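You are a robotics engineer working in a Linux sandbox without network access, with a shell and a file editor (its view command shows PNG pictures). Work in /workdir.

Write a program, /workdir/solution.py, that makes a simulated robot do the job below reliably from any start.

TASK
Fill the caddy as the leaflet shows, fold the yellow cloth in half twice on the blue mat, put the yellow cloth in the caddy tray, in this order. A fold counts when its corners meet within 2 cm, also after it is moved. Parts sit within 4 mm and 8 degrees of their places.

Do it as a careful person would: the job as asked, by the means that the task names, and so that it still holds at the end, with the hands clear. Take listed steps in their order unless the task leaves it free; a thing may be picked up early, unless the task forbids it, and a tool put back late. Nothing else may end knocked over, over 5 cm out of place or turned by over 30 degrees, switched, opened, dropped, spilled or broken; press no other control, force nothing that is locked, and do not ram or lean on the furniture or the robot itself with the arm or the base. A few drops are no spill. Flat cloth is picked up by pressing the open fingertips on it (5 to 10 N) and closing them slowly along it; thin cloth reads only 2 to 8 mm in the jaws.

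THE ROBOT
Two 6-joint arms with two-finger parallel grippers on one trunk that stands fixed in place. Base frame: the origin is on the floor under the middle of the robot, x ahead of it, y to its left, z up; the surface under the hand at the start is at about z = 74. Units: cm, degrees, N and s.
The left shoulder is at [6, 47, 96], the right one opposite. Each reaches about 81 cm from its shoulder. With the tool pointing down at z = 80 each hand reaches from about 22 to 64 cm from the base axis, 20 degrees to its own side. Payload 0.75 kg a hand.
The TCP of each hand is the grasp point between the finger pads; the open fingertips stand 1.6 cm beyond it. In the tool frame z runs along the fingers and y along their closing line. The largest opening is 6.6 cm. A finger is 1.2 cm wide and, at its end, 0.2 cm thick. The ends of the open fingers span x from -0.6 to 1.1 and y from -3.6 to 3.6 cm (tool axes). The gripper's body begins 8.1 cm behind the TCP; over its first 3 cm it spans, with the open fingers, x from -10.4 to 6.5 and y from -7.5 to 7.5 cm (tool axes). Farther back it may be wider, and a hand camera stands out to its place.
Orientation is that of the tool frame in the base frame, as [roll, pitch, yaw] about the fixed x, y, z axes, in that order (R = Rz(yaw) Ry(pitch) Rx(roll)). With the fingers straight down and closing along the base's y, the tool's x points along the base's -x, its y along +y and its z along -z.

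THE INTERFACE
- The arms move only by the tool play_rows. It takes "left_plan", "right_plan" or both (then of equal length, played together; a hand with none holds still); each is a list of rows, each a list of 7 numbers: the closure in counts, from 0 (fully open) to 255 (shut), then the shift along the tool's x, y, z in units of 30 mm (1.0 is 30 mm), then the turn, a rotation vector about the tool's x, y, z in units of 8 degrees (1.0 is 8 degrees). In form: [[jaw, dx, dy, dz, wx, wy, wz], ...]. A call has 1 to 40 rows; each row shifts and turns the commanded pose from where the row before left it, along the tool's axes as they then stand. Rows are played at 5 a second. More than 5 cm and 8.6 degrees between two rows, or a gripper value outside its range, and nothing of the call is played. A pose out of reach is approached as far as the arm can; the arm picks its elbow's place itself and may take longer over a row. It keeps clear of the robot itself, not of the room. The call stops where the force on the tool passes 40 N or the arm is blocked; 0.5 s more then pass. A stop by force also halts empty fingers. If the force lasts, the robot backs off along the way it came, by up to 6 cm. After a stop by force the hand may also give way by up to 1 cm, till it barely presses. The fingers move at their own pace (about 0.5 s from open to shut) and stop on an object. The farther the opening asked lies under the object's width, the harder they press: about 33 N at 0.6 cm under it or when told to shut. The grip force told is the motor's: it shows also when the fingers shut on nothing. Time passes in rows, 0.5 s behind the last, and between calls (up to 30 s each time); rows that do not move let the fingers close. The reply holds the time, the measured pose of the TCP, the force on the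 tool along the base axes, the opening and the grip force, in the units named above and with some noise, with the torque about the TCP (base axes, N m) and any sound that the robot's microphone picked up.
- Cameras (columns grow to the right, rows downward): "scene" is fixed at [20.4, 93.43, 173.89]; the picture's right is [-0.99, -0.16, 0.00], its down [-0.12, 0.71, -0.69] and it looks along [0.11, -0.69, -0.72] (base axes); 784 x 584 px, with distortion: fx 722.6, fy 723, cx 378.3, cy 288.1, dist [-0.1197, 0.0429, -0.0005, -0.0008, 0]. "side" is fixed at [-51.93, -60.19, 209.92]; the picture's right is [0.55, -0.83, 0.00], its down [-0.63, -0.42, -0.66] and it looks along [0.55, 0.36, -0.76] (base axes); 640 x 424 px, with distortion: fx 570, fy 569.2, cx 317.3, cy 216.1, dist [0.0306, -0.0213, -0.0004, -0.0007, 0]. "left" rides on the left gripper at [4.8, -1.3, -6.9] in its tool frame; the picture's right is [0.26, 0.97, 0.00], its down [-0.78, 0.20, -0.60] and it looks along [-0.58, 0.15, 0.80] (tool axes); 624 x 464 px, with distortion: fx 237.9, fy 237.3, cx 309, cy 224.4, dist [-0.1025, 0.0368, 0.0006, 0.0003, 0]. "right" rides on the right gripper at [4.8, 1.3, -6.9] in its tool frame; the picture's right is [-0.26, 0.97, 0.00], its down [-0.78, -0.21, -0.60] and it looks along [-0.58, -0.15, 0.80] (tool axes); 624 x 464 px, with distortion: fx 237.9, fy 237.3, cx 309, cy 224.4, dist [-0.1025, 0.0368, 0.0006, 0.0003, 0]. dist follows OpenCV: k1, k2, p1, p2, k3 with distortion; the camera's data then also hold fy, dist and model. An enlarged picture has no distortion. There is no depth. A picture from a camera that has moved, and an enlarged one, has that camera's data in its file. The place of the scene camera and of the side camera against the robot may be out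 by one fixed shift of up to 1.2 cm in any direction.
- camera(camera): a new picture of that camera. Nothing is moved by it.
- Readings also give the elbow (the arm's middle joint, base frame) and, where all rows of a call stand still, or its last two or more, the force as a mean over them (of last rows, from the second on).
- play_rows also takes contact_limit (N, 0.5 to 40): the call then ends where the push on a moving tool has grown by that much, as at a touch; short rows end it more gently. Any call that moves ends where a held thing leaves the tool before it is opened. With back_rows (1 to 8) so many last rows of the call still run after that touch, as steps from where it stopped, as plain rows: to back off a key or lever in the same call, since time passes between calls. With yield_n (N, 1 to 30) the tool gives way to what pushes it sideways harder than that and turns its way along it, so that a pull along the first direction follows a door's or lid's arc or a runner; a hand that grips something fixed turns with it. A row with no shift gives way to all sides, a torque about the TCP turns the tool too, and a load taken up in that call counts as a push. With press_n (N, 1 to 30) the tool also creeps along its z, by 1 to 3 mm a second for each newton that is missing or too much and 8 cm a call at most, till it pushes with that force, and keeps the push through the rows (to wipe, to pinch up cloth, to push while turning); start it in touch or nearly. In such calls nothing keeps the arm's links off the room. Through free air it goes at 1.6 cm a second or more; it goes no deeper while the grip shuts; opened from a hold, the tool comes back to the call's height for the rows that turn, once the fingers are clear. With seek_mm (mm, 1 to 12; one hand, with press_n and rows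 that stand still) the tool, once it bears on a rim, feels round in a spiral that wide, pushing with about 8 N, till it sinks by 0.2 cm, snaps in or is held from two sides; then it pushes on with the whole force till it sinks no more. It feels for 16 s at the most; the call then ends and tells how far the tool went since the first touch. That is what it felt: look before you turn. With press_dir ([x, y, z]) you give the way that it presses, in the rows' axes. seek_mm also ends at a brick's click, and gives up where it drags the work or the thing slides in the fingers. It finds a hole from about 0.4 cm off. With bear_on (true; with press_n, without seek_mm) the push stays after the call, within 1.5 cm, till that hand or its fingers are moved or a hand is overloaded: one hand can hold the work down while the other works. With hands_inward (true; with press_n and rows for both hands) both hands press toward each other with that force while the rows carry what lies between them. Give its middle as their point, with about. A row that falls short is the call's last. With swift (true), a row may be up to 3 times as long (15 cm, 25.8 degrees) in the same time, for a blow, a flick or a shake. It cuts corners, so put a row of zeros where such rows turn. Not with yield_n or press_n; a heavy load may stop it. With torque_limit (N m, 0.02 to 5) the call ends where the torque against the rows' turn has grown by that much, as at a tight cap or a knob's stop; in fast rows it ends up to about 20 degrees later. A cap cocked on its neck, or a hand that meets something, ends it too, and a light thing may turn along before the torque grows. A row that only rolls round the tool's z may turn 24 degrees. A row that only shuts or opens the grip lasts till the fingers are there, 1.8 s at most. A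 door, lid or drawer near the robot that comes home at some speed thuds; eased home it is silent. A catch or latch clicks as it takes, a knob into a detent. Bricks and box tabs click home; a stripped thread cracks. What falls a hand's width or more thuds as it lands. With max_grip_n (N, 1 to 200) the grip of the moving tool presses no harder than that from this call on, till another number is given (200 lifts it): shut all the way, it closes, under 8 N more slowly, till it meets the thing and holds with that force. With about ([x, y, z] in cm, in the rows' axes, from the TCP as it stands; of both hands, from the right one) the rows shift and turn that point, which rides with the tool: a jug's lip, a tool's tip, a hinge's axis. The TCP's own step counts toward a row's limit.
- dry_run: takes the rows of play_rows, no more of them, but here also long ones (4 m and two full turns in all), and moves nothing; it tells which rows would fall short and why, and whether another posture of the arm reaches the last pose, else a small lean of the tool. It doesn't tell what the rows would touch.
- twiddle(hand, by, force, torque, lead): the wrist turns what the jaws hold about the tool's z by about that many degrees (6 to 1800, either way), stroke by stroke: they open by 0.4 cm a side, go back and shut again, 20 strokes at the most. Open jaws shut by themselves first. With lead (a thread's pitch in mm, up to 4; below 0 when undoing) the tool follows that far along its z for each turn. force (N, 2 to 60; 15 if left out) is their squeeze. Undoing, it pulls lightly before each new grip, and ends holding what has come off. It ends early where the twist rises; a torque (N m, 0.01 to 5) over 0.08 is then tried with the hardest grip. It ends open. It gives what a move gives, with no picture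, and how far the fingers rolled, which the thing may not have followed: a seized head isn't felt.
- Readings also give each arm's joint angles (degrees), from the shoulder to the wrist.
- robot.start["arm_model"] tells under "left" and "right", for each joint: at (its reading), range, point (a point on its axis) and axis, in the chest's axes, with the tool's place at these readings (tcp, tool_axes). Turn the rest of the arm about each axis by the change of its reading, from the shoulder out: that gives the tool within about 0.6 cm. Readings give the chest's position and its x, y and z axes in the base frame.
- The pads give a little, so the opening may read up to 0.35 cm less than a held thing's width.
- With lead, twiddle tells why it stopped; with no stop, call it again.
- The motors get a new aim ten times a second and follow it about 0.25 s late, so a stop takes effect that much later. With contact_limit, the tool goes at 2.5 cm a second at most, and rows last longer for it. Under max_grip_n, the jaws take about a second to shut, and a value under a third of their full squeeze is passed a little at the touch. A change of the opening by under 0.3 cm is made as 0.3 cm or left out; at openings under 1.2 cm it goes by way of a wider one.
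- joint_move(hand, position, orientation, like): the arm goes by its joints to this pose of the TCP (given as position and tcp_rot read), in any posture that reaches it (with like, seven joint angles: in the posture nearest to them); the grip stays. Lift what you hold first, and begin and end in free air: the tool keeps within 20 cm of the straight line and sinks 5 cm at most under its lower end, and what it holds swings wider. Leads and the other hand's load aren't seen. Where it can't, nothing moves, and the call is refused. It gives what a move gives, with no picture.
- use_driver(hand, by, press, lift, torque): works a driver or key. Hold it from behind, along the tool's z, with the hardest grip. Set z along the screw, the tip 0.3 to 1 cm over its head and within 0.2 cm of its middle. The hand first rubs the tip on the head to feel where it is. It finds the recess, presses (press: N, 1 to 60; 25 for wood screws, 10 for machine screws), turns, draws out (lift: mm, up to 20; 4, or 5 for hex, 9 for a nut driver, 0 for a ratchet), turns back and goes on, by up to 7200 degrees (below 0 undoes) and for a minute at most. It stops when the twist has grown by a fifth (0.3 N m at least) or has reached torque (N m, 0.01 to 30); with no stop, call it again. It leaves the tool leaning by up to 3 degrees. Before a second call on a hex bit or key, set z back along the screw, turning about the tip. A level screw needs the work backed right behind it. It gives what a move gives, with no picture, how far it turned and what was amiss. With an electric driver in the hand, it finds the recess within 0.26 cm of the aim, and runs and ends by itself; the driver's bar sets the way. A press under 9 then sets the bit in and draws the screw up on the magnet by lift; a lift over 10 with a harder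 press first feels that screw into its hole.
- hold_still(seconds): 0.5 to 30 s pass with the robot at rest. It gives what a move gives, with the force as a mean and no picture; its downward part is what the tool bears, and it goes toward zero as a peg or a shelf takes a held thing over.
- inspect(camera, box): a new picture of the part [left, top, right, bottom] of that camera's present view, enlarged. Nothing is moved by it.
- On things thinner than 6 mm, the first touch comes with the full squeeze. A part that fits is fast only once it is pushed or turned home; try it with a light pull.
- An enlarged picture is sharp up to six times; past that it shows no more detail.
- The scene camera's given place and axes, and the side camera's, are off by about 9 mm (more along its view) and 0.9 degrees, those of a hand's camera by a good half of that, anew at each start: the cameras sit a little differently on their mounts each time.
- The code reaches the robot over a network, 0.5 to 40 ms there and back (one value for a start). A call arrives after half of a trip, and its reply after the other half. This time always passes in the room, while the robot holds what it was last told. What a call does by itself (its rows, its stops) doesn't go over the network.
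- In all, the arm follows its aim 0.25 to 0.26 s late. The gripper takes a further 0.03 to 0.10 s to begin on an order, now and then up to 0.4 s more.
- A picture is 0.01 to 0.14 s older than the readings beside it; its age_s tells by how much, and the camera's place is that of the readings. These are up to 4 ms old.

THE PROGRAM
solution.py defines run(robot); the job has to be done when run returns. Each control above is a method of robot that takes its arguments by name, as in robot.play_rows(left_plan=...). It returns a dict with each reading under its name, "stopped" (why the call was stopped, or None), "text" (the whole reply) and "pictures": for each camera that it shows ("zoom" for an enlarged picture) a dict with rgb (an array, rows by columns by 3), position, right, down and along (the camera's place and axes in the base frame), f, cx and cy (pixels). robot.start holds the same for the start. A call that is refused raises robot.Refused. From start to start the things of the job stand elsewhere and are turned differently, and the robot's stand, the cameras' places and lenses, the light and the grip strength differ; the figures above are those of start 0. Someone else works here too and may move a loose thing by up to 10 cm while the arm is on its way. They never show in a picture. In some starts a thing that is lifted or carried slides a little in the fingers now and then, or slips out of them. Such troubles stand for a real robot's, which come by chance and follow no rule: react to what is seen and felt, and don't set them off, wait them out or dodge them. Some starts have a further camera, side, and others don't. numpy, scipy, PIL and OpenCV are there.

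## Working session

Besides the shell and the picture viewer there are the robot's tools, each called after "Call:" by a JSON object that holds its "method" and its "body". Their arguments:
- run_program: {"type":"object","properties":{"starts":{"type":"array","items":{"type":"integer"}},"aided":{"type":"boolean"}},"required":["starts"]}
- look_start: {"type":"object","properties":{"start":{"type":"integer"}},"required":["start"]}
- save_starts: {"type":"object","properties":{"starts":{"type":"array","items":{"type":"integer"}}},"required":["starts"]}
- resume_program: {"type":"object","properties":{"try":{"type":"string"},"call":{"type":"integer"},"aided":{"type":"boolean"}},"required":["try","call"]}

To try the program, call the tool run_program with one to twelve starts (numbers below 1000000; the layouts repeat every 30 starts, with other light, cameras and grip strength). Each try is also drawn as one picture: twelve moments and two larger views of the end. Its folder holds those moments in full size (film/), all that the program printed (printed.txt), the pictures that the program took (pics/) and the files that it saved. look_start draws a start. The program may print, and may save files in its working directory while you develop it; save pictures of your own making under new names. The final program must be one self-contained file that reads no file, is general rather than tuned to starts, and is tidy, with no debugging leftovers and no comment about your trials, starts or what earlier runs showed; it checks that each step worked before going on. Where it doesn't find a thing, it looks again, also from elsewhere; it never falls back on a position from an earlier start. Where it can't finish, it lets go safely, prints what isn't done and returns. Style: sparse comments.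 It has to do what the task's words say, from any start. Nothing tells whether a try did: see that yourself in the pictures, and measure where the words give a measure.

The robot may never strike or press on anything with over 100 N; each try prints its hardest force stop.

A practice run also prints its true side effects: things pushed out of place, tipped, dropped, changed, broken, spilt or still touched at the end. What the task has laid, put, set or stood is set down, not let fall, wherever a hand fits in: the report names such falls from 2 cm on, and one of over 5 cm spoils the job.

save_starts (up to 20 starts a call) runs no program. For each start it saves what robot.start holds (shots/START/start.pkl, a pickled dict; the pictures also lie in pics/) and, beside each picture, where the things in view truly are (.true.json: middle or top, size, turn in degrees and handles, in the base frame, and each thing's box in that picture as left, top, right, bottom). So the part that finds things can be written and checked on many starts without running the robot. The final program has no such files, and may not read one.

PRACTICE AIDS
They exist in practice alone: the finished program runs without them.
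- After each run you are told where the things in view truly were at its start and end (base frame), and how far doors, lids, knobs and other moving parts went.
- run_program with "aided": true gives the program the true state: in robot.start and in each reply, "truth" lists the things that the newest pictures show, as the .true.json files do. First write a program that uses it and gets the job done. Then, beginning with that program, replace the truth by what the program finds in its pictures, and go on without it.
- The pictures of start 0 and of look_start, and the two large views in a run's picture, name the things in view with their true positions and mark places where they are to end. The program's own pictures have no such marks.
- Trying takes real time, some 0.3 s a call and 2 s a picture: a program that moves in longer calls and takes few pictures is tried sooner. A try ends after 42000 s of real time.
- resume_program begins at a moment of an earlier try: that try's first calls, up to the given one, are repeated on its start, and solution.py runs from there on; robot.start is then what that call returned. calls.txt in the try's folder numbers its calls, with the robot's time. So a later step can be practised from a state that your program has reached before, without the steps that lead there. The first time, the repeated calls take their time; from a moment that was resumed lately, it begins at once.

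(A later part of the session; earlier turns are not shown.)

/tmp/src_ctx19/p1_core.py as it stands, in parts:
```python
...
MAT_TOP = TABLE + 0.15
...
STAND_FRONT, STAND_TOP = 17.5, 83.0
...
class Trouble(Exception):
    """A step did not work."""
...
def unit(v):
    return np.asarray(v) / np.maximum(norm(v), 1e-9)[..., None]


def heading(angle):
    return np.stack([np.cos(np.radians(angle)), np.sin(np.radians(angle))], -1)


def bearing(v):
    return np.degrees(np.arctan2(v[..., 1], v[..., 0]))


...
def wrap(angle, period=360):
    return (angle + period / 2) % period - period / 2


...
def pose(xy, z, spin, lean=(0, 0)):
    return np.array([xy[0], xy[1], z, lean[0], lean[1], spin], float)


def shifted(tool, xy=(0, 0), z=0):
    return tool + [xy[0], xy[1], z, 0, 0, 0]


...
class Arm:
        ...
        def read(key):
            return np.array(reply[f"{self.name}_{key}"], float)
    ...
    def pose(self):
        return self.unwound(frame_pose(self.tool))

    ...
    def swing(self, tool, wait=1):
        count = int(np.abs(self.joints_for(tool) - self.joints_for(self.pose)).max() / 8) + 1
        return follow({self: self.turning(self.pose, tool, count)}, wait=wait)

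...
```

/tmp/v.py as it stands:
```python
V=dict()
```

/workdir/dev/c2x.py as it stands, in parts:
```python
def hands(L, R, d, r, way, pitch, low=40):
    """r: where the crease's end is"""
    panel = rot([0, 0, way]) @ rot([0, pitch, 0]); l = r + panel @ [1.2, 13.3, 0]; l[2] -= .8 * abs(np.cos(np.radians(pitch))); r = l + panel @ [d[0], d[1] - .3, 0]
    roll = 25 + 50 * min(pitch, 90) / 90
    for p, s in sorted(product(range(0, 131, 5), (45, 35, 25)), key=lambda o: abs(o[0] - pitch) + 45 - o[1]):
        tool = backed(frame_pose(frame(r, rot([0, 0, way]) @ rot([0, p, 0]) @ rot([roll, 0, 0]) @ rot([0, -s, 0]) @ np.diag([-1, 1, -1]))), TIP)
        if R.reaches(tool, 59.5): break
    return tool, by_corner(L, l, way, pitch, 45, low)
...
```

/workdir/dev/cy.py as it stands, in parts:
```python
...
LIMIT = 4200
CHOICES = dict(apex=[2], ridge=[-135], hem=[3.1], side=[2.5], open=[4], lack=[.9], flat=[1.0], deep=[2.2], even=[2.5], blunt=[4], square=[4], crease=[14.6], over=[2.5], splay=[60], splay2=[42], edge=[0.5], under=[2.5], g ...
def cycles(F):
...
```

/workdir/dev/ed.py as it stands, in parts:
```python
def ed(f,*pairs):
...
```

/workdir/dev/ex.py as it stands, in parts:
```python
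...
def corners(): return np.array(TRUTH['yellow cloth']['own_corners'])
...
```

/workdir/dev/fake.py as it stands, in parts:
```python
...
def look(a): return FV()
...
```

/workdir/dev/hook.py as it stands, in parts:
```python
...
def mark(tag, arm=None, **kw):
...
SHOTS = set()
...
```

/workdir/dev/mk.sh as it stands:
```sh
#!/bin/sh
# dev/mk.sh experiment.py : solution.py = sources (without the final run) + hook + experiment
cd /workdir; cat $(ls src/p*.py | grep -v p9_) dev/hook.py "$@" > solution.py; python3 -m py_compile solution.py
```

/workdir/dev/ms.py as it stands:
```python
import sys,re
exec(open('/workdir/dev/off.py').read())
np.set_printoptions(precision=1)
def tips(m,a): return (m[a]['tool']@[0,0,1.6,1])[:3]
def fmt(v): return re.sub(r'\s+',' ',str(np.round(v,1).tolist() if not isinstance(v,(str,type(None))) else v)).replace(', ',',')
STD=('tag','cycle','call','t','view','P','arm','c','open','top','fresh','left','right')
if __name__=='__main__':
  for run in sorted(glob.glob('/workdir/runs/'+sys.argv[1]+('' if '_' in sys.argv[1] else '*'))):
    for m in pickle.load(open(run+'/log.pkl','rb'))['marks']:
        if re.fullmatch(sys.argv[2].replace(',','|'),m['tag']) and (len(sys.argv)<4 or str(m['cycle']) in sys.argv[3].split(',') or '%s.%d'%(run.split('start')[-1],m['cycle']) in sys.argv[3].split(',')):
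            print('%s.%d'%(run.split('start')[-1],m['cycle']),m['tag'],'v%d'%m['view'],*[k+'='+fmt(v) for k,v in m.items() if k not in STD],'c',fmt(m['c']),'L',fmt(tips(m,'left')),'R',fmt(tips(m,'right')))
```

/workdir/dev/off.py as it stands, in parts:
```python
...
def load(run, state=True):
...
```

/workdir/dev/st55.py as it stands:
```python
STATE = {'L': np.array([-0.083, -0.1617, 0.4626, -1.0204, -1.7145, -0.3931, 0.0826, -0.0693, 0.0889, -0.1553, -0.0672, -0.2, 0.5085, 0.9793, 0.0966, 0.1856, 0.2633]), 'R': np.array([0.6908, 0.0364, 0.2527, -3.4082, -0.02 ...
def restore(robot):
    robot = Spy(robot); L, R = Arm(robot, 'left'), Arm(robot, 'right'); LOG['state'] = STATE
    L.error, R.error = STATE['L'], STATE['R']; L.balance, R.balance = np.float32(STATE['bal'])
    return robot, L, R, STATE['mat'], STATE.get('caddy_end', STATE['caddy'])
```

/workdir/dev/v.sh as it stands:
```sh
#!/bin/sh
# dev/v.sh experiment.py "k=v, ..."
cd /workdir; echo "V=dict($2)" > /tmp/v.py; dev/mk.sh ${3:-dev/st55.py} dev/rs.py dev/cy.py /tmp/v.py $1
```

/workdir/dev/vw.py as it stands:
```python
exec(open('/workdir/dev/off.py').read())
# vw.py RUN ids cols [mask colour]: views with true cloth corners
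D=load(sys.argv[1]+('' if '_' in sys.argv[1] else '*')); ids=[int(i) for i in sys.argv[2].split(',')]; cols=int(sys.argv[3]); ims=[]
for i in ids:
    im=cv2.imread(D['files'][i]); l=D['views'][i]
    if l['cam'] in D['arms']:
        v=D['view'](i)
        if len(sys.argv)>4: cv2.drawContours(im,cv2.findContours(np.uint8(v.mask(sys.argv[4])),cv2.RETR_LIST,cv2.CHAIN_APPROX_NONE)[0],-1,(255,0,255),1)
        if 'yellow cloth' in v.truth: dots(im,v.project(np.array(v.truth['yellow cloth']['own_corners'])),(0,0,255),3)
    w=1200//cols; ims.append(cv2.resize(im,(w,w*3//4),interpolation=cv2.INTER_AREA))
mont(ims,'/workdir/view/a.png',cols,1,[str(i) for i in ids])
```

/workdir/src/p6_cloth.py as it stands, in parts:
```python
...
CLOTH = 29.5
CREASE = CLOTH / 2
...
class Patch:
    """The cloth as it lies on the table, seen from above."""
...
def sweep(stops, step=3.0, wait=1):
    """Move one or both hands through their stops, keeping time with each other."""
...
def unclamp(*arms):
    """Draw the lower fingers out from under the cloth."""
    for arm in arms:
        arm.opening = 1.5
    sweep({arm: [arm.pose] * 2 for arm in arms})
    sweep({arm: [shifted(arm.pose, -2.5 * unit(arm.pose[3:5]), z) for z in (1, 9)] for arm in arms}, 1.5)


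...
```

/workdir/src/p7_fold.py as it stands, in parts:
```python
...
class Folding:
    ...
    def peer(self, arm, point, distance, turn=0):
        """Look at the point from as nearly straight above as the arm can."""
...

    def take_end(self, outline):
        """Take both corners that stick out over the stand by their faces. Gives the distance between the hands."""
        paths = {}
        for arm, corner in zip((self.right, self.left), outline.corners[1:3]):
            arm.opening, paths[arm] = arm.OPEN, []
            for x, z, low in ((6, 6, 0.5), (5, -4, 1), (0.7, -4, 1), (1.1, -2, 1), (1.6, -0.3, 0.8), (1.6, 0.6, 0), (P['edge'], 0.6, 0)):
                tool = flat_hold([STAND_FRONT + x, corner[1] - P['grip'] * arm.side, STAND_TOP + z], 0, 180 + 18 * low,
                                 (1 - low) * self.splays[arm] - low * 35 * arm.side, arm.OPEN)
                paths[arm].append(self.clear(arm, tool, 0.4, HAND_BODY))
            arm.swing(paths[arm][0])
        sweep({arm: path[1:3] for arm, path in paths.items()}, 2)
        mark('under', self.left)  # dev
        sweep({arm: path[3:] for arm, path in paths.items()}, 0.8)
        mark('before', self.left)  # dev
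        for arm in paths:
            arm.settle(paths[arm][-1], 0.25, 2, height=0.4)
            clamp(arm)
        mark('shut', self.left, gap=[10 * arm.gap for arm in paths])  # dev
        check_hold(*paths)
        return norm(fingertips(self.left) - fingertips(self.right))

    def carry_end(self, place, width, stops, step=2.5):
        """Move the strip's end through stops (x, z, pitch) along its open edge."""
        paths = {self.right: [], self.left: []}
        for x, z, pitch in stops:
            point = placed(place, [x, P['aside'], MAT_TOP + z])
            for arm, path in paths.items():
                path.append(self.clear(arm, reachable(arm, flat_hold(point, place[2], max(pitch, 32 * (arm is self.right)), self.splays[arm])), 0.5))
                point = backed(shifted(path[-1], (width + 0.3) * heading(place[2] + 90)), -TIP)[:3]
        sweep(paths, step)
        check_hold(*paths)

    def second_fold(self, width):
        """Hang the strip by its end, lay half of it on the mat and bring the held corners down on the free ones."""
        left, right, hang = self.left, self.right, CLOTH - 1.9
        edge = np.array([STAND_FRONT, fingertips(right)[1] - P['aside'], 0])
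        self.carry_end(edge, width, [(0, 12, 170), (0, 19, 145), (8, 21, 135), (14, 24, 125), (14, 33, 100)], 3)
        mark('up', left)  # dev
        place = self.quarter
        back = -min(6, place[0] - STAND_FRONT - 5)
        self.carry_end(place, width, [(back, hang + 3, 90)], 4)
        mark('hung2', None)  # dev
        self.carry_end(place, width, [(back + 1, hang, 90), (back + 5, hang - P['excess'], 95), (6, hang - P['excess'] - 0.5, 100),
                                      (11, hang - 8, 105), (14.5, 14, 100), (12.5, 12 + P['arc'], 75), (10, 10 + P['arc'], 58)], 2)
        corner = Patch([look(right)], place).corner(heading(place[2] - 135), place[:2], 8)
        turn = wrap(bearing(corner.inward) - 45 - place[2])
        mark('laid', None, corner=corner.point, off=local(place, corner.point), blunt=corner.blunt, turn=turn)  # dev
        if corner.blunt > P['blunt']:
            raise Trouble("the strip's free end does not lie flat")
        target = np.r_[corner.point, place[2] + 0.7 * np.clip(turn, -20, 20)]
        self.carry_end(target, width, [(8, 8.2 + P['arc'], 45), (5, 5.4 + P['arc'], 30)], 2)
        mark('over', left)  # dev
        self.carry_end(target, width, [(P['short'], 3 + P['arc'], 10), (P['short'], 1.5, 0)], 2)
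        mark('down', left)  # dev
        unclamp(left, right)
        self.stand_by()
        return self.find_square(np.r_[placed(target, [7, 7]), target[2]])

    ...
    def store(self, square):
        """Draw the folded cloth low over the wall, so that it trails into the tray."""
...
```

View /workdir/view/a.png

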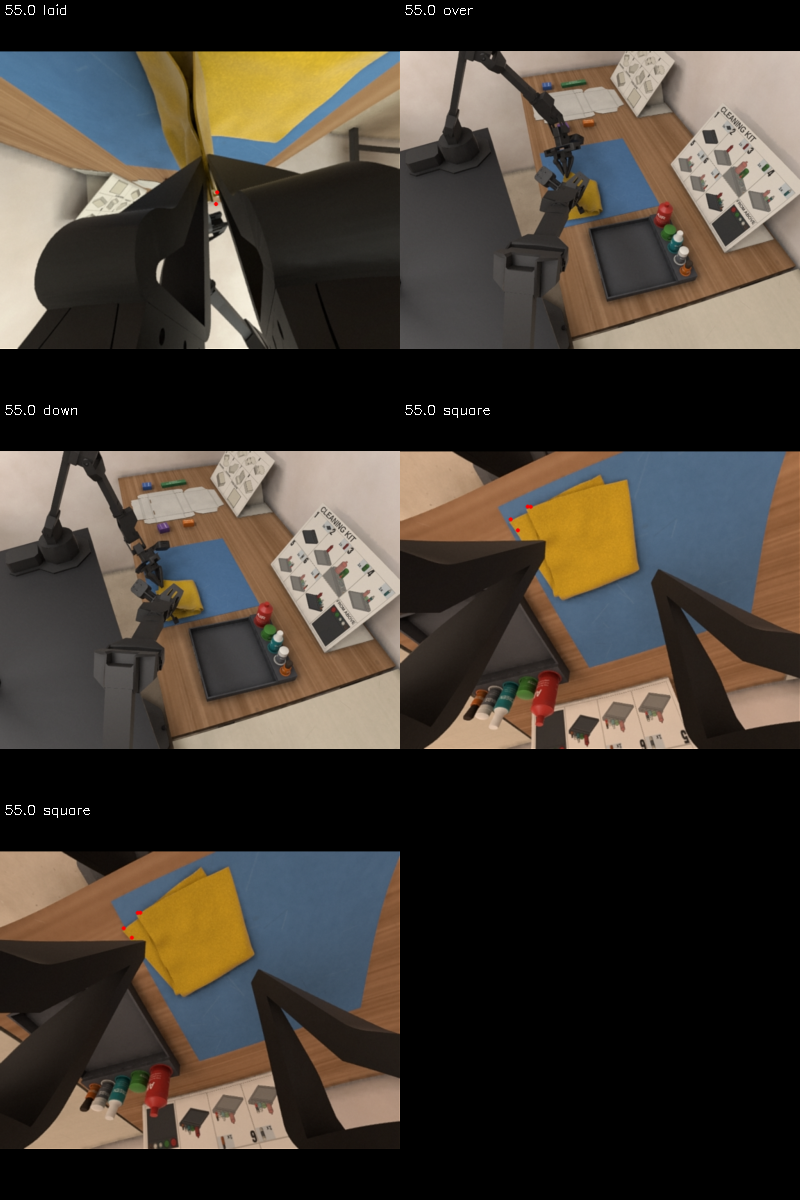

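```bash
cd /workdir && python3 dev/ms.py 119 strip,shut,up,hung2,laid,over,down,square; cat dev/off.py | head -60; cat src/p2_view.py
```

```text
55.0 strip v1 sides=[29.6,15.1,27.9,14.2] lack=[1.4,0.2,0.2,0.3] corners=[19.6,-4.9,18.8,10.1] c [[-9.7,-3.4,84.1],[19.9,-3.5,83.7],[19.6,-3.8,81.8],[-9.7,-2.7,83.4]] L [8.0,11.2,115.3] R [31.8,-27.9,95.8]
55.0 shut v4 gap=[2.6,2.6] c [[-9.7,-3.4,84.1],[19.2,-3.1,86.4],[19.4,-3.2,86.3],[-9.7,-2.7,83.4]] L [18.3,7.2,84.8] R [17.9,-2.1,85.2]
55.0 up v5 c [[30.4,-2.5,77.3],[32.0,-3.2,106.8],[32.3,-3.1,107.3],[32.8,-2.2,77.6]] L [31.9,7.6,105.8] R [32.0,-2.2,105.2]
55.0 hung2 v6 c [[24.9,12.3,76.6],[26.1,11.9,106.3],[26.3,11.8,106.8],[26.9,12.2,76.9]] L [29.4,22.2,105.1] R [26.8,12.9,104.7]
55.0 laid v7 corner=[32.0,10.1] off=[-0.6,1.4] blunt=0.4 turn=5.0 c [[31.3,8.7,75.0],[41.9,8.0,85.5],[41.9,8.2,86.1],[33.0,8.2,74.3]] L [44.7,18.0,83.8] R [42.7,8.9,83.9]
55.0 over v9 c [[31.4,8.7,75.0],[36.5,11.0,82.1],[36.2,11.4,82.6],[33.0,8.2,74.3]] L [39.2,21.3,80.0] R [37.4,11.8,80.4]
55.0 down v11 c [[32.0,8.1,75.0],[34.7,11.5,77.4],[34.3,11.8,77.9],[33.6,7.7,74.3]] L [37.3,21.4,75.8] R [35.5,12.3,75.7]
55.0 square v12 sides=[14.8,15.0,15.2,16.7] lack=[0.1,0.8,0.1,1.8] yaw=-6.5 c [[31.8,6.8,74.9],[31.8,10.2,74.3],[31.8,10.1,75.3],[33.4,6.5,74.3]] L [40.2,15.9,90.7] R [32.2,-27.8,95.4]
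55.0 square v13 sides=[14.8,14.7,15.3,17.9] lack=[0.0,0.7,0.1,1.9] yaw=3.0 c [[33.4,5.4,74.8],[32.9,8.8,74.3],[32.9,8.7,75.3],[35.1,5.4,74.3]] L [40.1,13.9,91.4] R [32.2,-27.8,95.4]
import sys, glob, pickle, os
sys.path.insert(0,'/workdir/dev')
exec(''.join(open(f).read() for f in sorted(glob.glob('/workdir/src/p*.py'))))
from mont import mont
import truth as TR
np.set_printoptions(precision=2,suppress=True,linewidth=200)
class Rb: pass
def load(run, state=True):
    run = sorted(glob.glob('/workdir/runs/'+run))[-1]
    D=pickle.load(open(run+'/log.pkl','rb')); rb=Rb(); rb.start=D['start']
    arms={n:Arm(rb,n) for n in ('left','right')}
    if state and 'state' in D: arms['left'].error=D['state']['L']; arms['right'].error=D['state']['R']
    if state and 'bal' in D.get('state',{}): arms['left'].balance,arms['right'].balance=D['state']['bal']
    fs=[f for f in sorted(glob.glob(run+'/pics/*.png'),key=lambda f:int(f.split('/')[-1].split('_')[0])) if '/000_' not in f][-len(D['views']):]
    def view(i):
        l=D['views'][i]; a=arms[l['cam']]; a.note(l['reply'])
        v=View(a,dict(l['pic'],rgb=cv2.imread(fs[i])[...,::-1].copy())); v.call=l['call']; v.truth={t['name']:t for t in l['reply'].get('truth') or []}; v.tool=a.tool; v.log=l; v.file=fs[i]
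        return v
    D.update(arms=arms,view=view,n=len(D['views']),files=fs,run=run)
    return D
def bgr(v): return cv2.imread(v.file)
def dots(im,px,col=(0,0,255),r=1,k=1):
    for p in np.reshape(px,(-1,2)):
        if np.abs(p).max()<5000: cv2.circle(im,(int((p[0]*k+(k-1)/2)*16),int((p[1]*k+(k-1)/2)*16)),int(r*16),col,-1,cv2.LINE_AA,4)
def top(D,i,centre,half=22,cell=.07,z=74.35):
    l=D['views'][i]; sp=grid((0,0),half,cell); sp=np.stack([centre[0]-sp[...,1],centre[1]-sp[...,0]],-1)
    if l['cam'] in D['arms']: v=D['view'](i); cam=v.frame
    else: v=View(D['arms']['left'],dict(l['pic'],rgb=cv2.imread(D['files'][i]))); cam=v.reading
    im=np.uint8(sample(cv2.imread(D['files'][i]),v.project(at_height(sp,z),cam)))
    for t in l['reply'].get('truth') or []:
        if t['name']=='yellow cloth':
            for n,c in enumerate(t['own_corners']):
                p=(int((centre[1]-c[1]+half)/cell),int((centre[0]-c[0]+half)/cell)); cv2.circle(im,p,2,(0,0,255),-1); cv2.putText(im,str(n),p,0,.5,(0,0,255))
    return im
def marked(D,i):
    im=cv2.imread(D['files'][i])
    if D['views'][i]['cam'] in D['arms']:
        v=D['view'](i)
        if 'yellow cloth' in v.truth: dots(im,v.project(np.array(v.truth['yellow cloth']['own_corners'])),(0,0,255),2.5)
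    return im

# ---------------------------------------------------------------- pictures

def sample(image, pixels):
    flat = np.asarray(pixels, np.float32).reshape(-1, 2)
    padded = np.resize(flat, (len(flat) // 1024 + 1, 1024, 2))
    values = cv2.remap(np.asarray(image, np.float32), padded, None, cv2.INTER_LINEAR)
    values = values.reshape((-1,) + image.shape[2:])[:len(flat)]
    return values.reshape(np.shape(pixels)[:-1] + image.shape[2:])


def disc(radius):
    y, x = np.mgrid[-int(radius):int(radius) + 1, -int(radius):int(radius) + 1]
    return (np.hypot(x, y) <= radius).astype(np.uint8)


def grid(centre, half, cell):
    ticks = np.arange(-round(half / cell), round(half / cell) + 1) * cell
    return np.stack(np.meshgrid(centre[0] + ticks, centre[1] + ticks), -1)


class View:
    """A picture from a hand's camera."""

    def __init__(self, arm, picture):
        self.arm, self.joints = arm, arm.joints
        axes = Rotation.from_matrix(np.transpose([picture[k] for k in ("right", "down", "along")]))
        self.reading = frame(picture["position"], axes.as_matrix())
        self.focal = np.array([picture["f"], picture.get("fy", picture["f"])])
        self.centre = np.array([picture["cx"], picture["cy"]])
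        self.dist = np.array(picture.get("dist", np.zeros(5)), float)
        self.raw = cv2.GaussianBlur(np.asarray(picture["rgb"], np.float32), (0, 0), 0.7)
        self.size = np.array(self.raw.shape[1::-1])
        self.masks = {}

    @property
    def rgb(self):
        return self.raw * self.arm.balance

    @property
    def frame(self):
        return self.arm.camera(self.joints, self.reading, self.arm.error)

    def project(self, points, camera=None):
        camera = self.frame if camera is None else camera
        local = (points - camera[:3, 3]) @ camera[:3, :3]
        x, y = np.moveaxis(np.clip(local[..., :2] / np.maximum(local[..., 2:], 0.01), -4, 4), -1, 0)
        k1, k2, p1, p2 = self.dist[:4]
        r = x * x + y * y
        gain = 1 + k1 * r + k2 * r * r + 2 * (p1 * y + p2 * x)
        return np.stack([x * gain + p2 * r, y * gain + p1 * r], -1) * self.focal + self.centre

    def rays(self, pixels):
        """Undistorted directions in the camera's axes, with z = 1."""
        seen = (np.asarray(pixels, float) - self.centre) / self.focal
        rays = at_height(seen, 1.0)
        for _ in range(12):
            rays[..., :2] += 0.8 * (seen - (self.project(rays, np.eye(4)) - self.centre) / self.focal)
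        return rays

    def on_level(self, pixels, z):
        camera = self.frame
        rays = self.rays(pixels) @ camera[:3, :3].T
        return (camera[:3, 3] + rays * (z - camera[2, 3]) / rays[..., 2:])[..., :2]

    def shows(self, pixels, margin=2):
        return ((pixels >= margin) & (pixels <= self.size - 1 - margin)).all(-1)

    def mask(self, colour):
        if self.masks.get(colour, (None,))[0] is not self.arm.balance:
            self.masks[colour] = self.arm.balance, self.classify(colour)
        return self.masks[colour][1]

    def classify(self, colour):
        r, g, b = np.moveaxis(np.log(self.rgb + 8), -1, 0)
        red, blue, light = r - g, b - g, self.rgb.max(-1)
        grey = (np.abs(red - 0.08) < 0.25) & (np.abs(blue + 0.03) < 0.27)
        return {
            "blue": lambda: (blue - red > 0.4) & (red < -0.15) & (blue > 0.12),
            "wood": lambda: (red + 0.45 * blue > 0.08) & (red < 0.6) & (blue < -0.1),
            "straw": lambda: (red + 0.42 * blue < 0.06) & (np.abs(red - 0.25) < 0.25) & (blue < -0.24),
            "yellow": lambda: self.mask("straw") & ((light > 150) | (blue < -0.6)),
            "red": lambda: (red > 0.6) & (blue > -0.35),
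            "green": lambda: (red < -0.12) & (blue < -0.3),
            "teal": lambda: (red < -0.35) & (np.abs(blue) < 0.25),
            "orange": lambda: (red > 0.42) & (blue < -0.48),
            "white": lambda: grey & (light > 150),
            "dark": lambda: grey & (light < 125),
        }[colour]()

    def tint(self, colour):
        return self.rgb @ np.float32({
            "red": (1, -0.5, -0.5), "green": (-0.6, 1.3, -0.7), "teal": (-1, 0.5, 0.5),
            "white": (0.2, 0.2, 0.2), "orange": (0.8, 0, -0.8)}[colour])


def look(arm):
    return View(arm, arm.robot.camera(camera=arm.name)["pictures"][arm.name])


def magnify(view, point, radius):
    """An enlarged picture of what lies within the radius of the point."""
    half = radius * view.focal[0] / norm(point - view.frame[:3, 3])
    centre = np.clip(view.project(point), half, view.size - half)
    box = [int(edge) for edge in (*(centre - half), *(centre + half))]
    return View(view.arm, view.arm.robot.inspect(camera=view.arm.name, box=box)["pictures"]["zoom"])


def facing(point, distance, spin, lean=(0, 0)):
    """The pose from which the hand's camera sees the point clear of the fingers."""
    tool = pose(point, point[2], spin, lean)
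    tool[:3] -= pose_frame(tool)[:3, :3] @ [4.8 - 0.2 * distance, 0, distance - 6.9]
    return tool
```

```bash
cd /workdir && cat dev/rs.py; cat > dev/xl.py <<'E'
SHOTS |= {'p'}
def go(F, L, R):
    P.update({k:v[0] for k,v in CHOICES.items()}); P.update(V)
    width, hang, place = 9.8, 28.0, F.quarter
    for way in P['ways']:
        F.carry_end(place, width, [(way[0][0], hang + 2, 90)], 4)
        for x, e in way:
            F.carry_end(place, width, [(x, hang - e, 90 + 2 * e)], 2); mark('p', None, at=(x, e))
        F.carry_end(place, width, [(14.5, 14, 100), (12.5, 12.3, 75), (10, 10.3, 58)], 2); mark('p', None, at=(0,0))
        F.carry_end(place, width, [(14.5, 14, 100), (14, hang - 6, 100), (12, hang + 2, 90)], 3)
E
cat > dev/pg.py <<'E'
import sys
exec(open('/workdir/dev/ms.py').read().split("if __name__")[0])
for run in sorted(glob.glob('/workdir/runs/'+sys.argv[1]+'*')):
    for m in pickle.load(open(run+'/log.pkl','rb'))['marks']:
        if m['tag']=='p':
            c=m['c']; i,j=sorted(np.argsort(c[:,2])[:2]); print(m['at'],fmt(c[i]),fmt(c[j]-c[i]),end='\n' if m['at']==(0,0) else ' | ')
E
dev/v.sh dev/xl.py "ways=[[(-9,0),(-5,1.2),(1,2.5),(7,4.5),(12,8.4)]]*3"
```

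```text
import traceback
def setup(robot):
    robot, L, R, mat, caddy = restore(robot); ROBOT[:] = robot, L, R
    T = Table.__new__(Table); T.left, T.right, T.mat, T.caddy, T.places = L, R, mat, caddy, {}
    T.places = {i: T.well(i) for i in ITEMS}
    for a in (L, R): a.opening = 0.0 if a.gap < 1 else float(a.gap)
    return Folding(T), L, R
def run(robot):
    try: go(*setup(robot))
    except Trouble as e: print(e)
    except Exception: print(traceback.format_exc()[-500:])
    finally: dump(); print('t', NOW[0], round(time.time() - T0))
```

Call:
{"method": "resume_program", "body": {"try": "119_start55", "call": 409, "aided": true}}

```text
start 55: the program ran to its end; ended at 713 s after 42 calls; force stops 0; side effects: screen cloth is still touched; picture: runs/120_start55/film.png
truly, at the start (base frame, cm): air duster middle [30.6, -3.7, 79.9], turned -101.0 degrees; putty pot middle [28.4, -20.5, 76.8], turned 137.0 degrees; screen spray middle [32.1, -10.4, 79.3], turned 51.0 degrees; swab tube middle [29.6, 2.0, 78.0], turned 95.0 degrees; keyboard brush middle [26.2, -9.1, 77.8], turned -59.0 degrees; yellow cloth middle [55.0, 25.1, 76.1], its own corners [[43.8, 27.1, 75.4], [48.0, 23.1, 74.3], [58.9, 15.5, 74.3], [61.8, 37.7, 74.4]], 30% lying open; blue mat top [50.3, 23.5, 74.2], turned -98.0 degrees; caddy tray top [47.4, -11.4, 74.4], turned -98.0 degrees; caddy middle [50.3, -11.8, 75.5], turned -98.0 degrees
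truly, at the end (base frame, cm): air duster middle [61.0, -6.7, 80.3], turned -157.0 degrees; putty pot middle [60.1, -11.9, 77.2], turned 99.0 degrees; screen spray middle [59.3, -16.6, 79.7], turned 106.0 degrees; swab tube middle [58.4, -20.9, 78.4], turned 101.0 degrees; keyboard brush middle [57.7, -24.6, 78.2], turned -49.0 degrees; yellow cloth middle [45.6, 14.3, 91.1], its own corners [[43.2, 8.2, 75.9], [44.0, 7.4, 105.5], [44.2, 7.4, 106.0], [45.0, 8.0, 76.2]], 4% lying open; blue mat top [50.3, 23.5, 74.2], turned -98.0 degrees; caddy tray top [46.3, -12.6, 74.4], turned -101.0 degrees; caddy middle [49.3, -13.2, 75.5], turned -101.0 degrees
truly, parts that move: white spares box right side turns from 90 (shut) to 0 (open) degrees: 0 at the start, 0 to 0 on the way, 0 at the end; white spares box right front ear turns from 90 (shut) to 0 (open) degrees: -0 at the start, -0 to -0 on the way, -0 at the end; white spares box right back ear turns from 90 (shut) to 0 (open) degrees: 0 at the start, 0 to 0 on the way, 0 at the end; white spares box right lid wing turns from 90 (shut) to 0 (open) degrees: 0 at the start, 0 to 0 on the way, 0 at the end
t 712.6 297
```

```bash
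cd /workdir && python3 dev/pg.py 120
```

```text
(-9, 0) [22.7,12.3,73.8] [2.0,0.0,0.4] | (-5, 1.2) [24.4,11.4,73.1] [2.0,-0.3,0.2] | (1, 2.5) [25.0,11.3,73.8] [1.0,-0.2,-0.1] | (7, 4.5) [30.4,10.1,74.9] [0.7,-0.2,-0.6] | (12, 8.4) [30.7,10.1,75.2] [0.6,-0.2,-0.9] | (0, 0) [30.7,10.1,75.1] [0.6,-0.1,-0.8]
(-9, 0) [23.0,10.8,74.4] [2.4,0.2,0.4] | (-5, 1.2) [24.5,11.7,72.8] [2.1,-0.1,0.1] | (1, 2.5) [25.0,10.8,74.1] [1.1,-0.2,-0.4] | (7, 4.5) [30.5,9.9,74.8] [0.7,-0.1,-0.5] | (12, 8.4) [30.5,10.0,75.2] [0.7,-0.2,-0.9] | (0, 0) [30.5,10.0,75.1] [0.6,-0.1,-0.8]
(-9, 0) [21.7,10.9,74.5] [2.8,0.2,0.2] | (-5, 1.2) [24.8,11.3,73.2] [1.7,-0.1,0.2] | (1, 2.5) [25.2,10.7,74.2] [1.2,-0.3,-0.4] | (7, 4.5) [30.2,9.9,74.9] [0.7,-0.1,-0.6] | (12, 8.4) [30.4,10.1,75.2] [0.6,-0.2,-0.9] | (0, 0) [30.4,10.1,75.2] [0.5,-0.1,-0.9]
```

```bash
cd /workdir && sed -i 's/\[(14.5, 14, 100), (12.5, 12.3, 75), (10, 10.3, 58)\]/[(16.5, 14, 100), (14.5, 12.3, 75), (12, 10.3, 58)]/' dev/xl.py && dev/v.sh dev/xl.py "ways=[[(-3.5,0),(-1,1.2),(4,2.5),(10,4.5),(14,8.4)]]*2+[[(-3.5,0),(-1,1.5),(3,4),(11,5.5),(14,8.4)]]"
```

```text
(no output)
```

Call:
{"method": "resume_program", "body": {"try": "119_start55", "call": 409, "aided": true}}

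```text
start 55: the program ran to its end; ended at 709 s after 42 calls; force stops 0; side effects: screen cloth is still touched; picture: runs/121_start55/film.png
truly, at the start (base frame, cm): air duster middle [30.6, -3.7, 79.9], turned -101.0 degrees; putty pot middle [28.4, -20.5, 76.8], turned 137.0 degrees; screen spray middle [32.1, -10.4, 79.3], turned 51.0 degrees; swab tube middle [29.6, 2.0, 78.0], turned 95.0 degrees; keyboard brush middle [26.2, -9.1, 77.8], turned -59.0 degrees; yellow cloth middle [55.0, 25.1, 76.1], its own corners [[43.8, 27.1, 75.4], [48.0, 23.1, 74.3], [58.9, 15.5, 74.3], [61.8, 37.7, 74.4]], 30% lying open; blue mat top [50.3, 23.5, 74.2], turned -98.0 degrees; caddy tray top [47.4, -11.4, 74.4], turned -98.0 degrees; caddy middle [50.3, -11.8, 75.5], turned -98.0 degrees
truly, at the end (base frame, cm): air duster middle [61.0, -6.7, 80.3], turned -157.0 degrees; putty pot middle [60.1, -11.9, 77.2], turned 99.0 degrees; screen spray middle [59.3, -16.6, 79.7], turned 106.0 degrees; swab tube middle [58.4, -20.9, 78.4], turned 101.0 degrees; keyboard brush middle [57.7, -24.6, 78.2], turned -49.0 degrees; yellow cloth middle [45.5, 14.0, 91.0], its own corners [[43.2, 7.4, 76.0], [44.0, 7.4, 105.6], [44.2, 7.4, 106.1], [44.2, 7.6, 76.3]], 4% lying open; blue mat top [50.3, 23.5, 74.2], turned -98.0 degrees; caddy tray top [46.3, -12.6, 74.4], turned -101.0 degrees; caddy middle [49.3, -13.2, 75.5], turned -101.0 degrees
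t 709.4 109
```

```bash
cd /workdir && python3 dev/pg.py 121
```

```text
(-3.5, 0) [26.5,12.6,74.2] [2.6,-0.4,-0.1] | (-1, 1.2) [26.1,11.3,74.7] [3.2,-0.8,-0.6] | (4, 2.5) [29.2,10.6,74.3] [1.4,-0.4,0.0] | (10, 4.5) [32.6,9.6,74.7] [1.2,-0.4,-0.4] | (14, 8.4) [33.3,9.5,75.1] [1.0,-0.5,-0.8] | (0, 0) [33.3,9.5,75.0] [0.9,-0.4,-0.7]
(-3.5, 0) [27.3,10.1,74.4] [2.2,-0.1,0.3] | (-1, 1.2) [25.7,11.4,74.0] [3.7,-0.7,0.1] | (4, 2.5) [30.2,9.8,74.3] [1.7,-0.5,0.0] | (10, 4.5) [32.6,9.4,74.6] [1.6,-0.5,-0.3] | (14, 8.4) [32.7,9.6,75.0] [1.4,-0.7,-0.7] | (0, 0) [32.8,9.6,74.9] [1.2,-0.7,-0.6]
(-3.5, 0) [28.5,9.9,74.3] [2.8,0.2,0.4] | (-1, 1.5) [26.5,11.1,74.2] [3.1,-1.0,0.0] | (3, 4) [28.6,10.2,74.4] [1.6,-0.5,-0.1] | (11, 5.5) [32.4,9.5,74.7] [1.5,-0.6,-0.4] | (14, 8.4) [32.6,9.5,74.9] [1.3,-0.6,-0.6] | (0, 0) [32.7,9.5,74.8] [1.0,-0.6,-0.5]
```

```bash
cd /workdir && cat > dev/xl2.py <<'E'
def go(F, L, R):
    P.update({k:v[0] for k,v in CHOICES.items()}); P.update(V)
    width, hang, place = 9.8, 28.0, F.quarter
    F.carry_end(place, width, [(-9, hang + 2, 90)]+[(x, hang - e, 90 + e) for x, e in [(-9,0),(-5,1.2),(1,2.5),(8,4.5),(12.5,8.4)]], 2)
    for s in [(14.5, 14, 100), (12.5, 12.3, 75), (10, 10.3, 58), (8,8.5,45)]:
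        F.carry_end(place, width, [s], 2); mark('l', L); mark('r', R)
E
dev/v.sh dev/xl2.py ""
```

```text
(no output)
```

Call:
{"method": "resume_program", "body": {"try": "119_start55", "call": 409, "aided": true}}

```text
start 55: the program ran to its end; ended at 678 s after 13 calls; force stops 0; side effects: screen cloth is still touched; picture: runs/122_start55/film.png
truly, at the start (base frame, cm): air duster middle [30.6, -3.7, 79.9], turned -101.0 degrees; putty pot middle [28.4, -20.5, 76.8], turned 137.0 degrees; screen spray middle [32.1, -10.4, 79.3], turned 51.0 degrees; swab tube middle [29.6, 2.0, 78.0], turned 95.0 degrees; keyboard brush middle [26.2, -9.1, 77.8], turned -59.0 degrees; yellow cloth middle [55.0, 25.1, 76.1], its own corners [[43.8, 27.1, 75.4], [48.0, 23.1, 74.3], [58.9, 15.5, 74.3], [61.8, 37.7, 74.4]], 30% lying open; blue mat top [50.3, 23.5, 74.2], turned -98.0 degrees; caddy tray top [47.4, -11.4, 74.4], turned -98.0 degrees; caddy middle [50.3, -11.8, 75.5], turned -98.0 degrees
truly, at the end (base frame, cm): air duster middle [61.0, -6.7, 80.3], turned -157.0 degrees; putty pot middle [60.1, -11.9, 77.2], turned 99.0 degrees; screen spray middle [59.3, -16.6, 79.7], turned 106.0 degrees; swab tube middle [58.4, -20.9, 78.4], turned 101.0 degrees; keyboard brush middle [57.7, -24.6, 78.2], turned -49.0 degrees; yellow cloth middle [42.1, 14.8, 76.6], its own corners [[30.9, 10.6, 75.1], [40.0, 8.5, 84.7], [39.8, 8.8, 85.3], [31.5, 10.5, 74.3]], 29% lying open; blue mat top [50.3, 23.5, 74.2], turned -98.0 degrees; caddy tray top [46.3, -12.6, 74.4], turned -101.0 degrees; caddy middle [49.3, -13.2, 75.5], turned -101.0 degrees; fan carton middle [49.6, 57.4, 75.2], turned -91.0 degrees; paste carton middle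 [61.5, 56.2, 75.1], turned -14.0 degrees
t 677.7 31
```

```bash
cd /workdir && python3 dev/vw.py 122_start55 0,2,4,6,1,3,5,7 4 yellow
```

```text
(no output)
```

View /workdir/view/a.png

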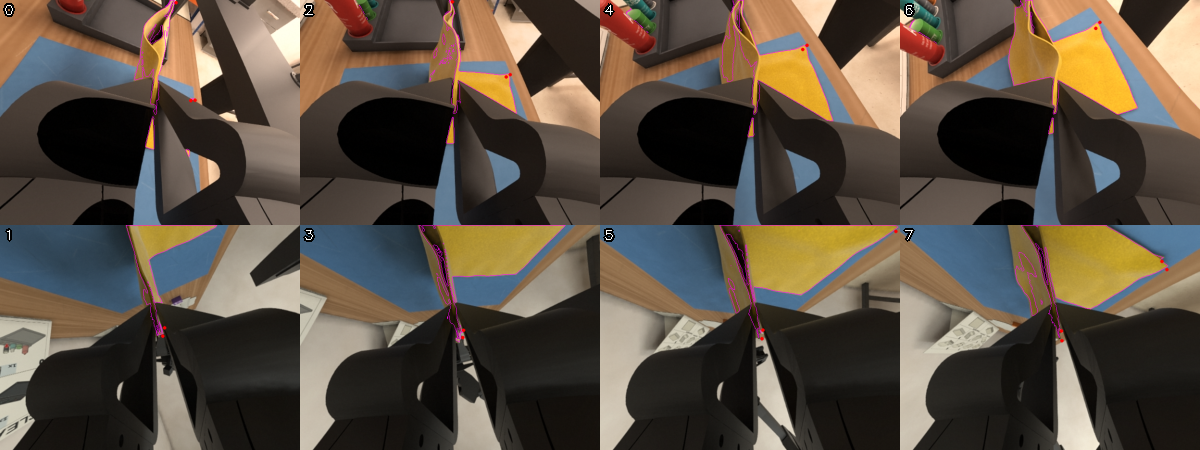

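```bash
cd /workdir && cat dev/ed.py; cat src/p4b_table.py; grep -n "def park" -A12 src/*.py; grep -n "def within_reach" -A10 src/*.py; sed -n 268,280p src/p7_fold.py
```

```text
def ed(f,*pairs):
    f='/workdir/'+f; s=open(f).read()
    for a,b in zip(pairs[::2],pairs[1::2]):
        if isinstance(a,tuple):
            i=s.index(a[0]); j=s.index(a[1],i) if a[1] else len(s); s=s[:i]+b+s[j:]
        else:
            assert s.count(a)==1,(s.count(a),a); s=s.replace(a,b)
    open(f,'w').write(s)


# ---------------------------------------------------------------- room for the hands

def block(*spans):
    ticks = [np.linspace(low, high, int((high - low) / 1.7) + 2) for low, high in spans]
    return np.stack(np.meshgrid(*ticks), -1).reshape(-1, 3)


HAND_BODY = np.concatenate([block((-1.9, 2.4), (-7.5, 7.5), (-9.8, -7)), block((3, 6.7), (-2.4, 2.4), (-9.3, -7)),
                            block((-3.6, 2.5), (-3, 3), (-22, -10)), block((-10.6, -4), (-2.4, 2.4), (-14, -9.7))])


def hand_points(opening):
    fingers = [(x * min(0.6 + 0.42 * d, 2.8), side * (opening / 2 + y * np.clip(0.55 * d - 0.2, 0.2, 2.5)), 1.6 - d)
               for d in np.arange(0, 8.5, 0.9) for x in (-1, 0, 1) for y in (0, 1) for side in (-1, 1)]
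    return np.concatenate([fingers, HAND_BODY])


def backed(tool, distance):
    return np.r_[tool[:3] - distance * pose_frame(tool)[:3, 2], tool[3:]]


def local(place, points):
    return placed(np.array([0, 0, -place[2]]), np.asarray(points)[..., :2] - place[:2])


def outside(place, size, points):
    """How far the points lie outside a rectangle; negative inside it."""
    return (np.abs(local(place, points)) - size / 2).max(-1)


class Table:
    """Where things stand, and how much room they leave a hand."""

    def __init__(self, survey):
        self.left, self.right = survey.arms
        self.mat, self.caddy, self.places = survey.mat, survey.caddy, {}
        for item in ITEMS:
            spots = self.ground(self.caddy, 42)
            sure, place = find_standing(survey.views, item, spots[spots[:, 2] == TABLE])
            if sure > 0.35:
                self.places[item] = place

    def well(self, item):
        return Place(placed(self.caddy, [item.well, WELL_ROW, FLOOR]), UP)

    def move_caddy(self, caddy):
        seated = [item for item, place in self.places.items() if norm(place.foot - self.well(item).foot) < 0.1]
        self.caddy = caddy
        self.places.update({item: self.well(item) for item in seated})

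    def ground(self, near, span):
        """Spots on the table and in the tray."""
        spots = grid(near, span, 0.4).reshape(-1, 2)
        within = outside(self.caddy, CADDY_SIZE, spots) < 0
        free = ~within | (local(self.caddy, spots)[:, 1] < WELL_ROW - 3)
        return at_height(spots, np.where(within, FLOOR, TABLE))[free & (spots[:, 0] > STAND_FRONT) | ~free.any()]

    def room(self, arm, tool, hand, item=None):
        """Least distance from these points of the hand, and from the forearm, to all but the item."""
        matrix = pose_frame(tool)
        wrist = backed(tool, arm.HAND)[:3]
        forearm = wrist + np.outer(range(0, 25, 3), unit(arm.shoulder - wrist)) - [0, 0, 4]
        points = np.concatenate([hand @ matrix[:3, :3].T + matrix[:3, 3], forearm])
        xy, z = points[:, :2], points[:, 2]
        back, off = local(self.caddy, xy)[:, 1], outside(self.caddy, CADDY_SIZE, xy)
        top = np.where(norm(points - tool[:3]) > 6, z - TABLE, np.inf)
        stand = np.maximum(xy[:, 0] - STAND_FRONT - 1, z - STAND_TOP - 2)
        leaflet = np.maximum(19 + 0.5 * (z - TABLE) - back, z - 101)
        walls = np.maximum(np.abs(off + 0.25) - 0.25, z - WALL_TOP)
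        wells = np.max([off, WELL_ROW - 3 - back, z - RIM], 0) + 0.7
        items = []
        for other, (foot, axis) in self.places.items():
            aside, along = norm(np.cross(points - foot, axis)), (points - foot) @ axis
            items += [np.max([aside - width / 2, along - height, -along], 0) for width, height
                      in ((other.width, other.shoulder), (other.cap_width, other.height)) if other is not item]
        return np.min([top, stand, leaflet, walls, wells, *items])
src/p3_survey.py:237:def park(arm):
src/p3_survey.py-238-    rest = pose((30, 48 * arm.side), 106, 0)
src/p3_survey.py-239-    if norm(arm.pose[:3] - rest[:3]) > 4:
src/p3_survey.py-240-        travel(arm, rest)
src/p3_survey.py-241-
src/p3_survey.py-242-
src/p3_survey.py-243-def survey_table(robot, left, right):
src/p3_survey.py-244-    survey = Survey((left, right))
src/p3_survey.py-245-    views = [View(arm, robot.start["pictures"][arm.name]) for arm in (left, right)]
src/p3_survey.py-246-    park(right)
src/p3_survey.py-247-    for y in (22, 42, 2):
src/p3_survey.py-248-        left.move(pose((36, y), 112, 0), wait=1)
src/p3_survey.py-249-        views.append(look(left))
src/p3_survey.py:224:def within_reach(arm, tool):
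src/p3_survey.py-225-    """The pose, drawn toward the shoulder or pushed from it as far as the arm needs."""
src/p3_survey.py-226-    options = (shifted(tool, way * size * arm.outward(tool)) for size in range(60) for way in (-1, 1))
src/p3_survey.py-227-    return next((option for option in options if arm.reaches(option, 57)), tool)
src/p3_survey.py-228-
src/p3_survey.py-229-
src/p3_survey.py-230-def travel(arm, tool):
src/p3_survey.py-231-    """Go there over the top of everything on the table."""
src/p3_survey.py-232-    arm.untangle()
src/p3_survey.py-233-    if arm.move(raised(arm.pose, CLEAR), raised(tool, CLEAR), tool, wait=1):
src/p3_survey.py-234-        raise Trouble(f"the {arm.name} arm was stopped on its way")
        pinch({left: tool}, (2.8, 3.1, 3.4, 3.8, 4.2))
        edge = fingertips(left) - anchor
        sweep({left: [dangling(left, anchor + rot(at_height(-angle * self.across, 0)) @ edge, tool[5])
                      for angle in (30, 60, 90)]})
        mark('paged', left)  # dev

    def spread(self, hang):
        """Hang the cloth from both hands and draw it away over the mat, so that its free corners lie near."""
        span = min(norm(fingertips(self.left) - fingertips(self.right)) - 1, CLOTH - 5.5)
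        sweep({arm: [dangling(arm, at_height(fingertips(arm), 91), arm.pose[5])] for arm in (self.left, self.right)},
              4, wait=0)
        self.carry(span - 1, (8, hang + 5))
        self.straighten(span, hang - 7)
```

```bash
cd /workdir && cp -r src /tmp/src_ctx20 && cat > /tmp/e.py <<'E'
import sys; sys.path.insert(0,'/workdir/dev')
from ed import ed
ed('src/p7_fold.py',
("    def take_end(self", "            arm.opening, paths[arm] = arm.OPEN"),
'''    def take_end(self, outline):
        """Take both corners that stick out over the stand by their faces. Gives the distance between the hands."""
        paths, near = {}, outline.corners[1]
        self.left.swing(pose((26, 26), 104, -40), wait=0)
        end = Patch([self.peer(self.right, near + [0, 2], 26)], near, STAND_TOP + 0.4, ["dark"]).points
        end = end[end[:, 0] > np.percentile(end[:, 0], 90)]
        ys = np.percentile(end[:, 1], (1, 99))
        mark('end', None, ys=ys, xs=[end[np.abs(end[:, 1] - y) < 4, 0].max() for y in ys])  # dev
        if abs(np.ptp(ys) - CREASE) > 3:
            raise Trouble("the first fold is not even")
        for arm, y in zip((self.right, self.left), ys):
''',
"corner[1] - P['grip'] * arm.side", "y - P['grip'] * arm.side",
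"(width + 0.3) *", "(width + P['taut']) *",
"left, right, hang = self.left, self.right, CLOTH - 1.9", "left, right, hang = self.left, self.right, CLOTH - 1.6",
("        back = -min(6", "        turn = wrap(bearing(corner.inward)"),
'''        back = -min(9, place[0] - STAND_FRONT - 5)
        self.carry_end(place, width, [(back, hang + 3, 90)], 4)
        mark('hung2', None)  # dev
        self.carry_end(place, width, [(back, hang, 90), (back + 3.5, hang - 1.2, 92), (back + 9, hang - 2.5, 95), (9, hang - 4.5, 98),
                                      (13, hang - 8.4, 105), (15.5, 14, 100), (13.5, 12.3, 75), (11, 10.3, 58), (9, 8.5, 45)], 2)
        corner = Patch([look(right), look(left)], place, MAT_TOP + 0.5).corner(heading(place[2] - 135), place[:2], 8)
''',
("        self.carry_end(target, width, [(8, 8.2", "        mark('down'"),
'''        self.carry_end(target, width, [(5, 5.7, 30), (P['short'], 3.3, 10), (P['short'], P['low'], 0)], 1.5)
''')
ed('src/p6_cloth.py',
'''    sweep({arm: [arm.pose] * 2 for arm in arms})
    sweep({arm: [shifted(arm.pose, -2.5 * unit(arm.pose[3:5]), z) for z in (1, 9)] for arm in arms}, 1.5)''',
'''    sweep({arm: [shifted(arm.pose, -back * unit(arm.pose[3:5]), z) for back, z in ((0, 0.5), (0, 0.5), (2.5, 1.2), (2.5, 9))]
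           for arm in arms}, 1.5)''')
ed('dev/cy.py',"aside=[2.7]","aside=[2.5], taut=[.6], low=[1.6]","short=[3.1]","short=[2.8]")
E
python3 /tmp/e.py && cat > dev/xe.py <<'E'
SHOTS |= {'down','drawn'}
def go(F, L, R):
    P.update({k:v[0] for k,v in CHOICES.items()}); P.update(V)
    near = np.array([STAND_FRONT - 9, 4])
    outline = Patch([F.peer(L, near - [0, 3], 50)], near, STAND_TOP + 0.4, ["dark"]).outline(0)
    F.store(F.second_fold(F.take_end(outline)))
E
dev/v.sh dev/xe.py "" && echo ok
```

```text
ok
```

Call:
{"method": "resume_program", "body": {"try": "119_start55", "call": 396, "aided": true}}

```text
start 55: the program ran to its end; ended at 758 s after 62 calls; force stops 0; side effects: none; picture: runs/123_start55/film.png
truly, at the start (base frame, cm): air duster middle [30.6, -3.7, 79.9], turned -101.0 degrees; putty pot middle [28.4, -20.5, 76.8], turned 137.0 degrees; screen spray middle [32.1, -10.4, 79.3], turned 51.0 degrees; swab tube middle [29.6, 2.0, 78.0], turned 95.0 degrees; keyboard brush middle [26.2, -9.1, 77.8], turned -59.0 degrees; yellow cloth middle [55.0, 25.1, 76.1], its own corners [[43.8, 27.1, 75.4], [48.0, 23.1, 74.3], [58.9, 15.5, 74.3], [61.8, 37.7, 74.4]], 30% lying open; blue mat top [50.3, 23.5, 74.2], turned -98.0 degrees; caddy tray top [47.4, -11.4, 74.4], turned -98.0 degrees; caddy middle [50.3, -11.8, 75.5], turned -98.0 degrees
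truly, at the end (base frame, cm): air duster middle [58.3, -7.7, 80.3], turned -147.0 degrees; putty pot middle [58.2, -13.0, 77.2], turned 108.0 degrees; screen spray middle [58.3, -17.8, 79.7], turned 116.0 degrees; swab tube middle [58.1, -22.2, 78.4], turned 111.0 degrees; keyboard brush middle [58.1, -26.0, 78.2], turned -39.0 degrees; yellow cloth middle [42.3, -14.2, 75.2], its own corners [[40.3, -24.3, 75.3], [41.2, -23.8, 75.0], [43.1, -22.2, 76.6], [40.0, -21.7, 74.5]], 25% lying open; blue mat top [50.3, 23.5, 74.2], turned -98.0 degrees; caddy tray top [44.8, -16.1, 74.4], turned -91.0 degrees; caddy middle [47.8, -16.2, 75.5], turned -91.0 degrees; leaflet middle [87.1, -4.9, 87.3], turned -100.0 degrees
truly, parts that move: white spares box right side turns from 90 (shut) to 0 (open) degrees: 0 at the start, 0 to 0 on the way, 0 at the end; white spares box right front ear turns from 90 (shut) to 0 (open) degrees: -0 at the start, -0 to -0 on the way, -0 at the end; white spares box right back ear turns from 90 (shut) to 0 (open) degrees: 0 at the start, 0 to 0 on the way, 0 at the end; white spares box right lid wing turns from 90 (shut) to 0 (open) degrees: 0 at the start, 0 to 0 on the way, 0 at the end
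the cloth does not lie folded in the tray
t 758.4 434
```

```bash
cd /workdir && python3 dev/ms.py 123 end,shut,hung2,laid,down,square,clamped,drawn,stored;  python3 dev/tg.py 123 end,laid,square,arched,entered,clamped,drawn,stored 3 full
```

```text
55.0 end v1 ys=[-4.0,9.5] xs=[20.1,19.8] c [[-9.7,-3.4,84.1],[19.9,-3.5,83.7],[19.6,-3.8,81.8],[-9.7,-2.7,83.4]] L [25.7,25.8,102.3] R [19.6,-2.9,91.1]
55.0 shut v4 gap=[2.2,2.6] c [[-9.7,-3.4,84.1],[19.3,-3.3,86.4],[19.5,-3.0,85.9],[-9.7,-2.7,83.4]] L [18.3,6.7,84.9] R [17.8,-1.0,84.5]
55.0 hung2 v6 c [[22.1,10.6,77.3],[22.9,11.0,107.1],[23.4,11.3,107.4],[24.2,10.3,77.6]] L [26.1,21.5,105.3] R [24.0,13.2,105.0]
55.0 laid v8 corner=[32.3,6.6] off=[0.5,-2.0] blunt=0.2 turn=2.3 c [[32.2,6.6,75.2],[40.4,7.1,84.1],[40.5,7.8,84.5],[32.8,6.5,74.3]] L [43.5,17.0,81.9] R [41.4,9.1,81.8]
55.0 down v10 c [[31.8,6.8,75.4],[34.7,6.9,78.7],[34.7,7.6,79.1],[32.3,6.6,74.4]] L [37.4,16.4,76.2] R [35.8,8.7,76.3]
55.0 square v11 sides=[14.9,14.9,14.6,14.6] lack=[0.2,0.2,0.1,0.2] yaw=-9.5 c [[31.7,6.7,74.8],[32.4,6.5,74.7],[32.5,6.8,75.2],[32.3,6.6,74.3]] L [40.6,12.1,90.8] R [32.2,-27.9,95.5]
55.0 square v12 sides=[14.9,14.7,14.6,14.8] lack=[0.2,0.3,0.1,0.2] yaw=1.0 c [[32.9,5.3,74.5],[33.7,5.2,74.6],[33.8,5.4,75.1],[33.5,5.3,74.3]] L [39.9,12.5,91.4] R [32.2,-27.9,95.5]
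55.0 clamped v15 gap=3.8 c [[32.9,7.2,78.1],[33.6,6.7,77.8],[36.1,6.8,77.2],[34.8,7.7,75.1]] L [32.8,15.1,87.0] R [37.9,7.7,75.2]
55.0 drawn v17 gap=3.8 c [[40.8,-21.8,80.7],[41.9,-21.9,80.2],[43.2,-20.3,79.5],[40.7,-20.3,76.9]] L [32.8,15.1,87.0] R [43.5,-18.8,77.5]
55.0 stored v18 over=2.4 area=206.0 c [[40.3,-24.3,75.3],[41.2,-23.8,75.0],[43.1,-22.2,76.6],[40.0,-21.7,74.5]] L [32.8,15.1,87.0] R [45.4,-14.2,91.1]
9
```

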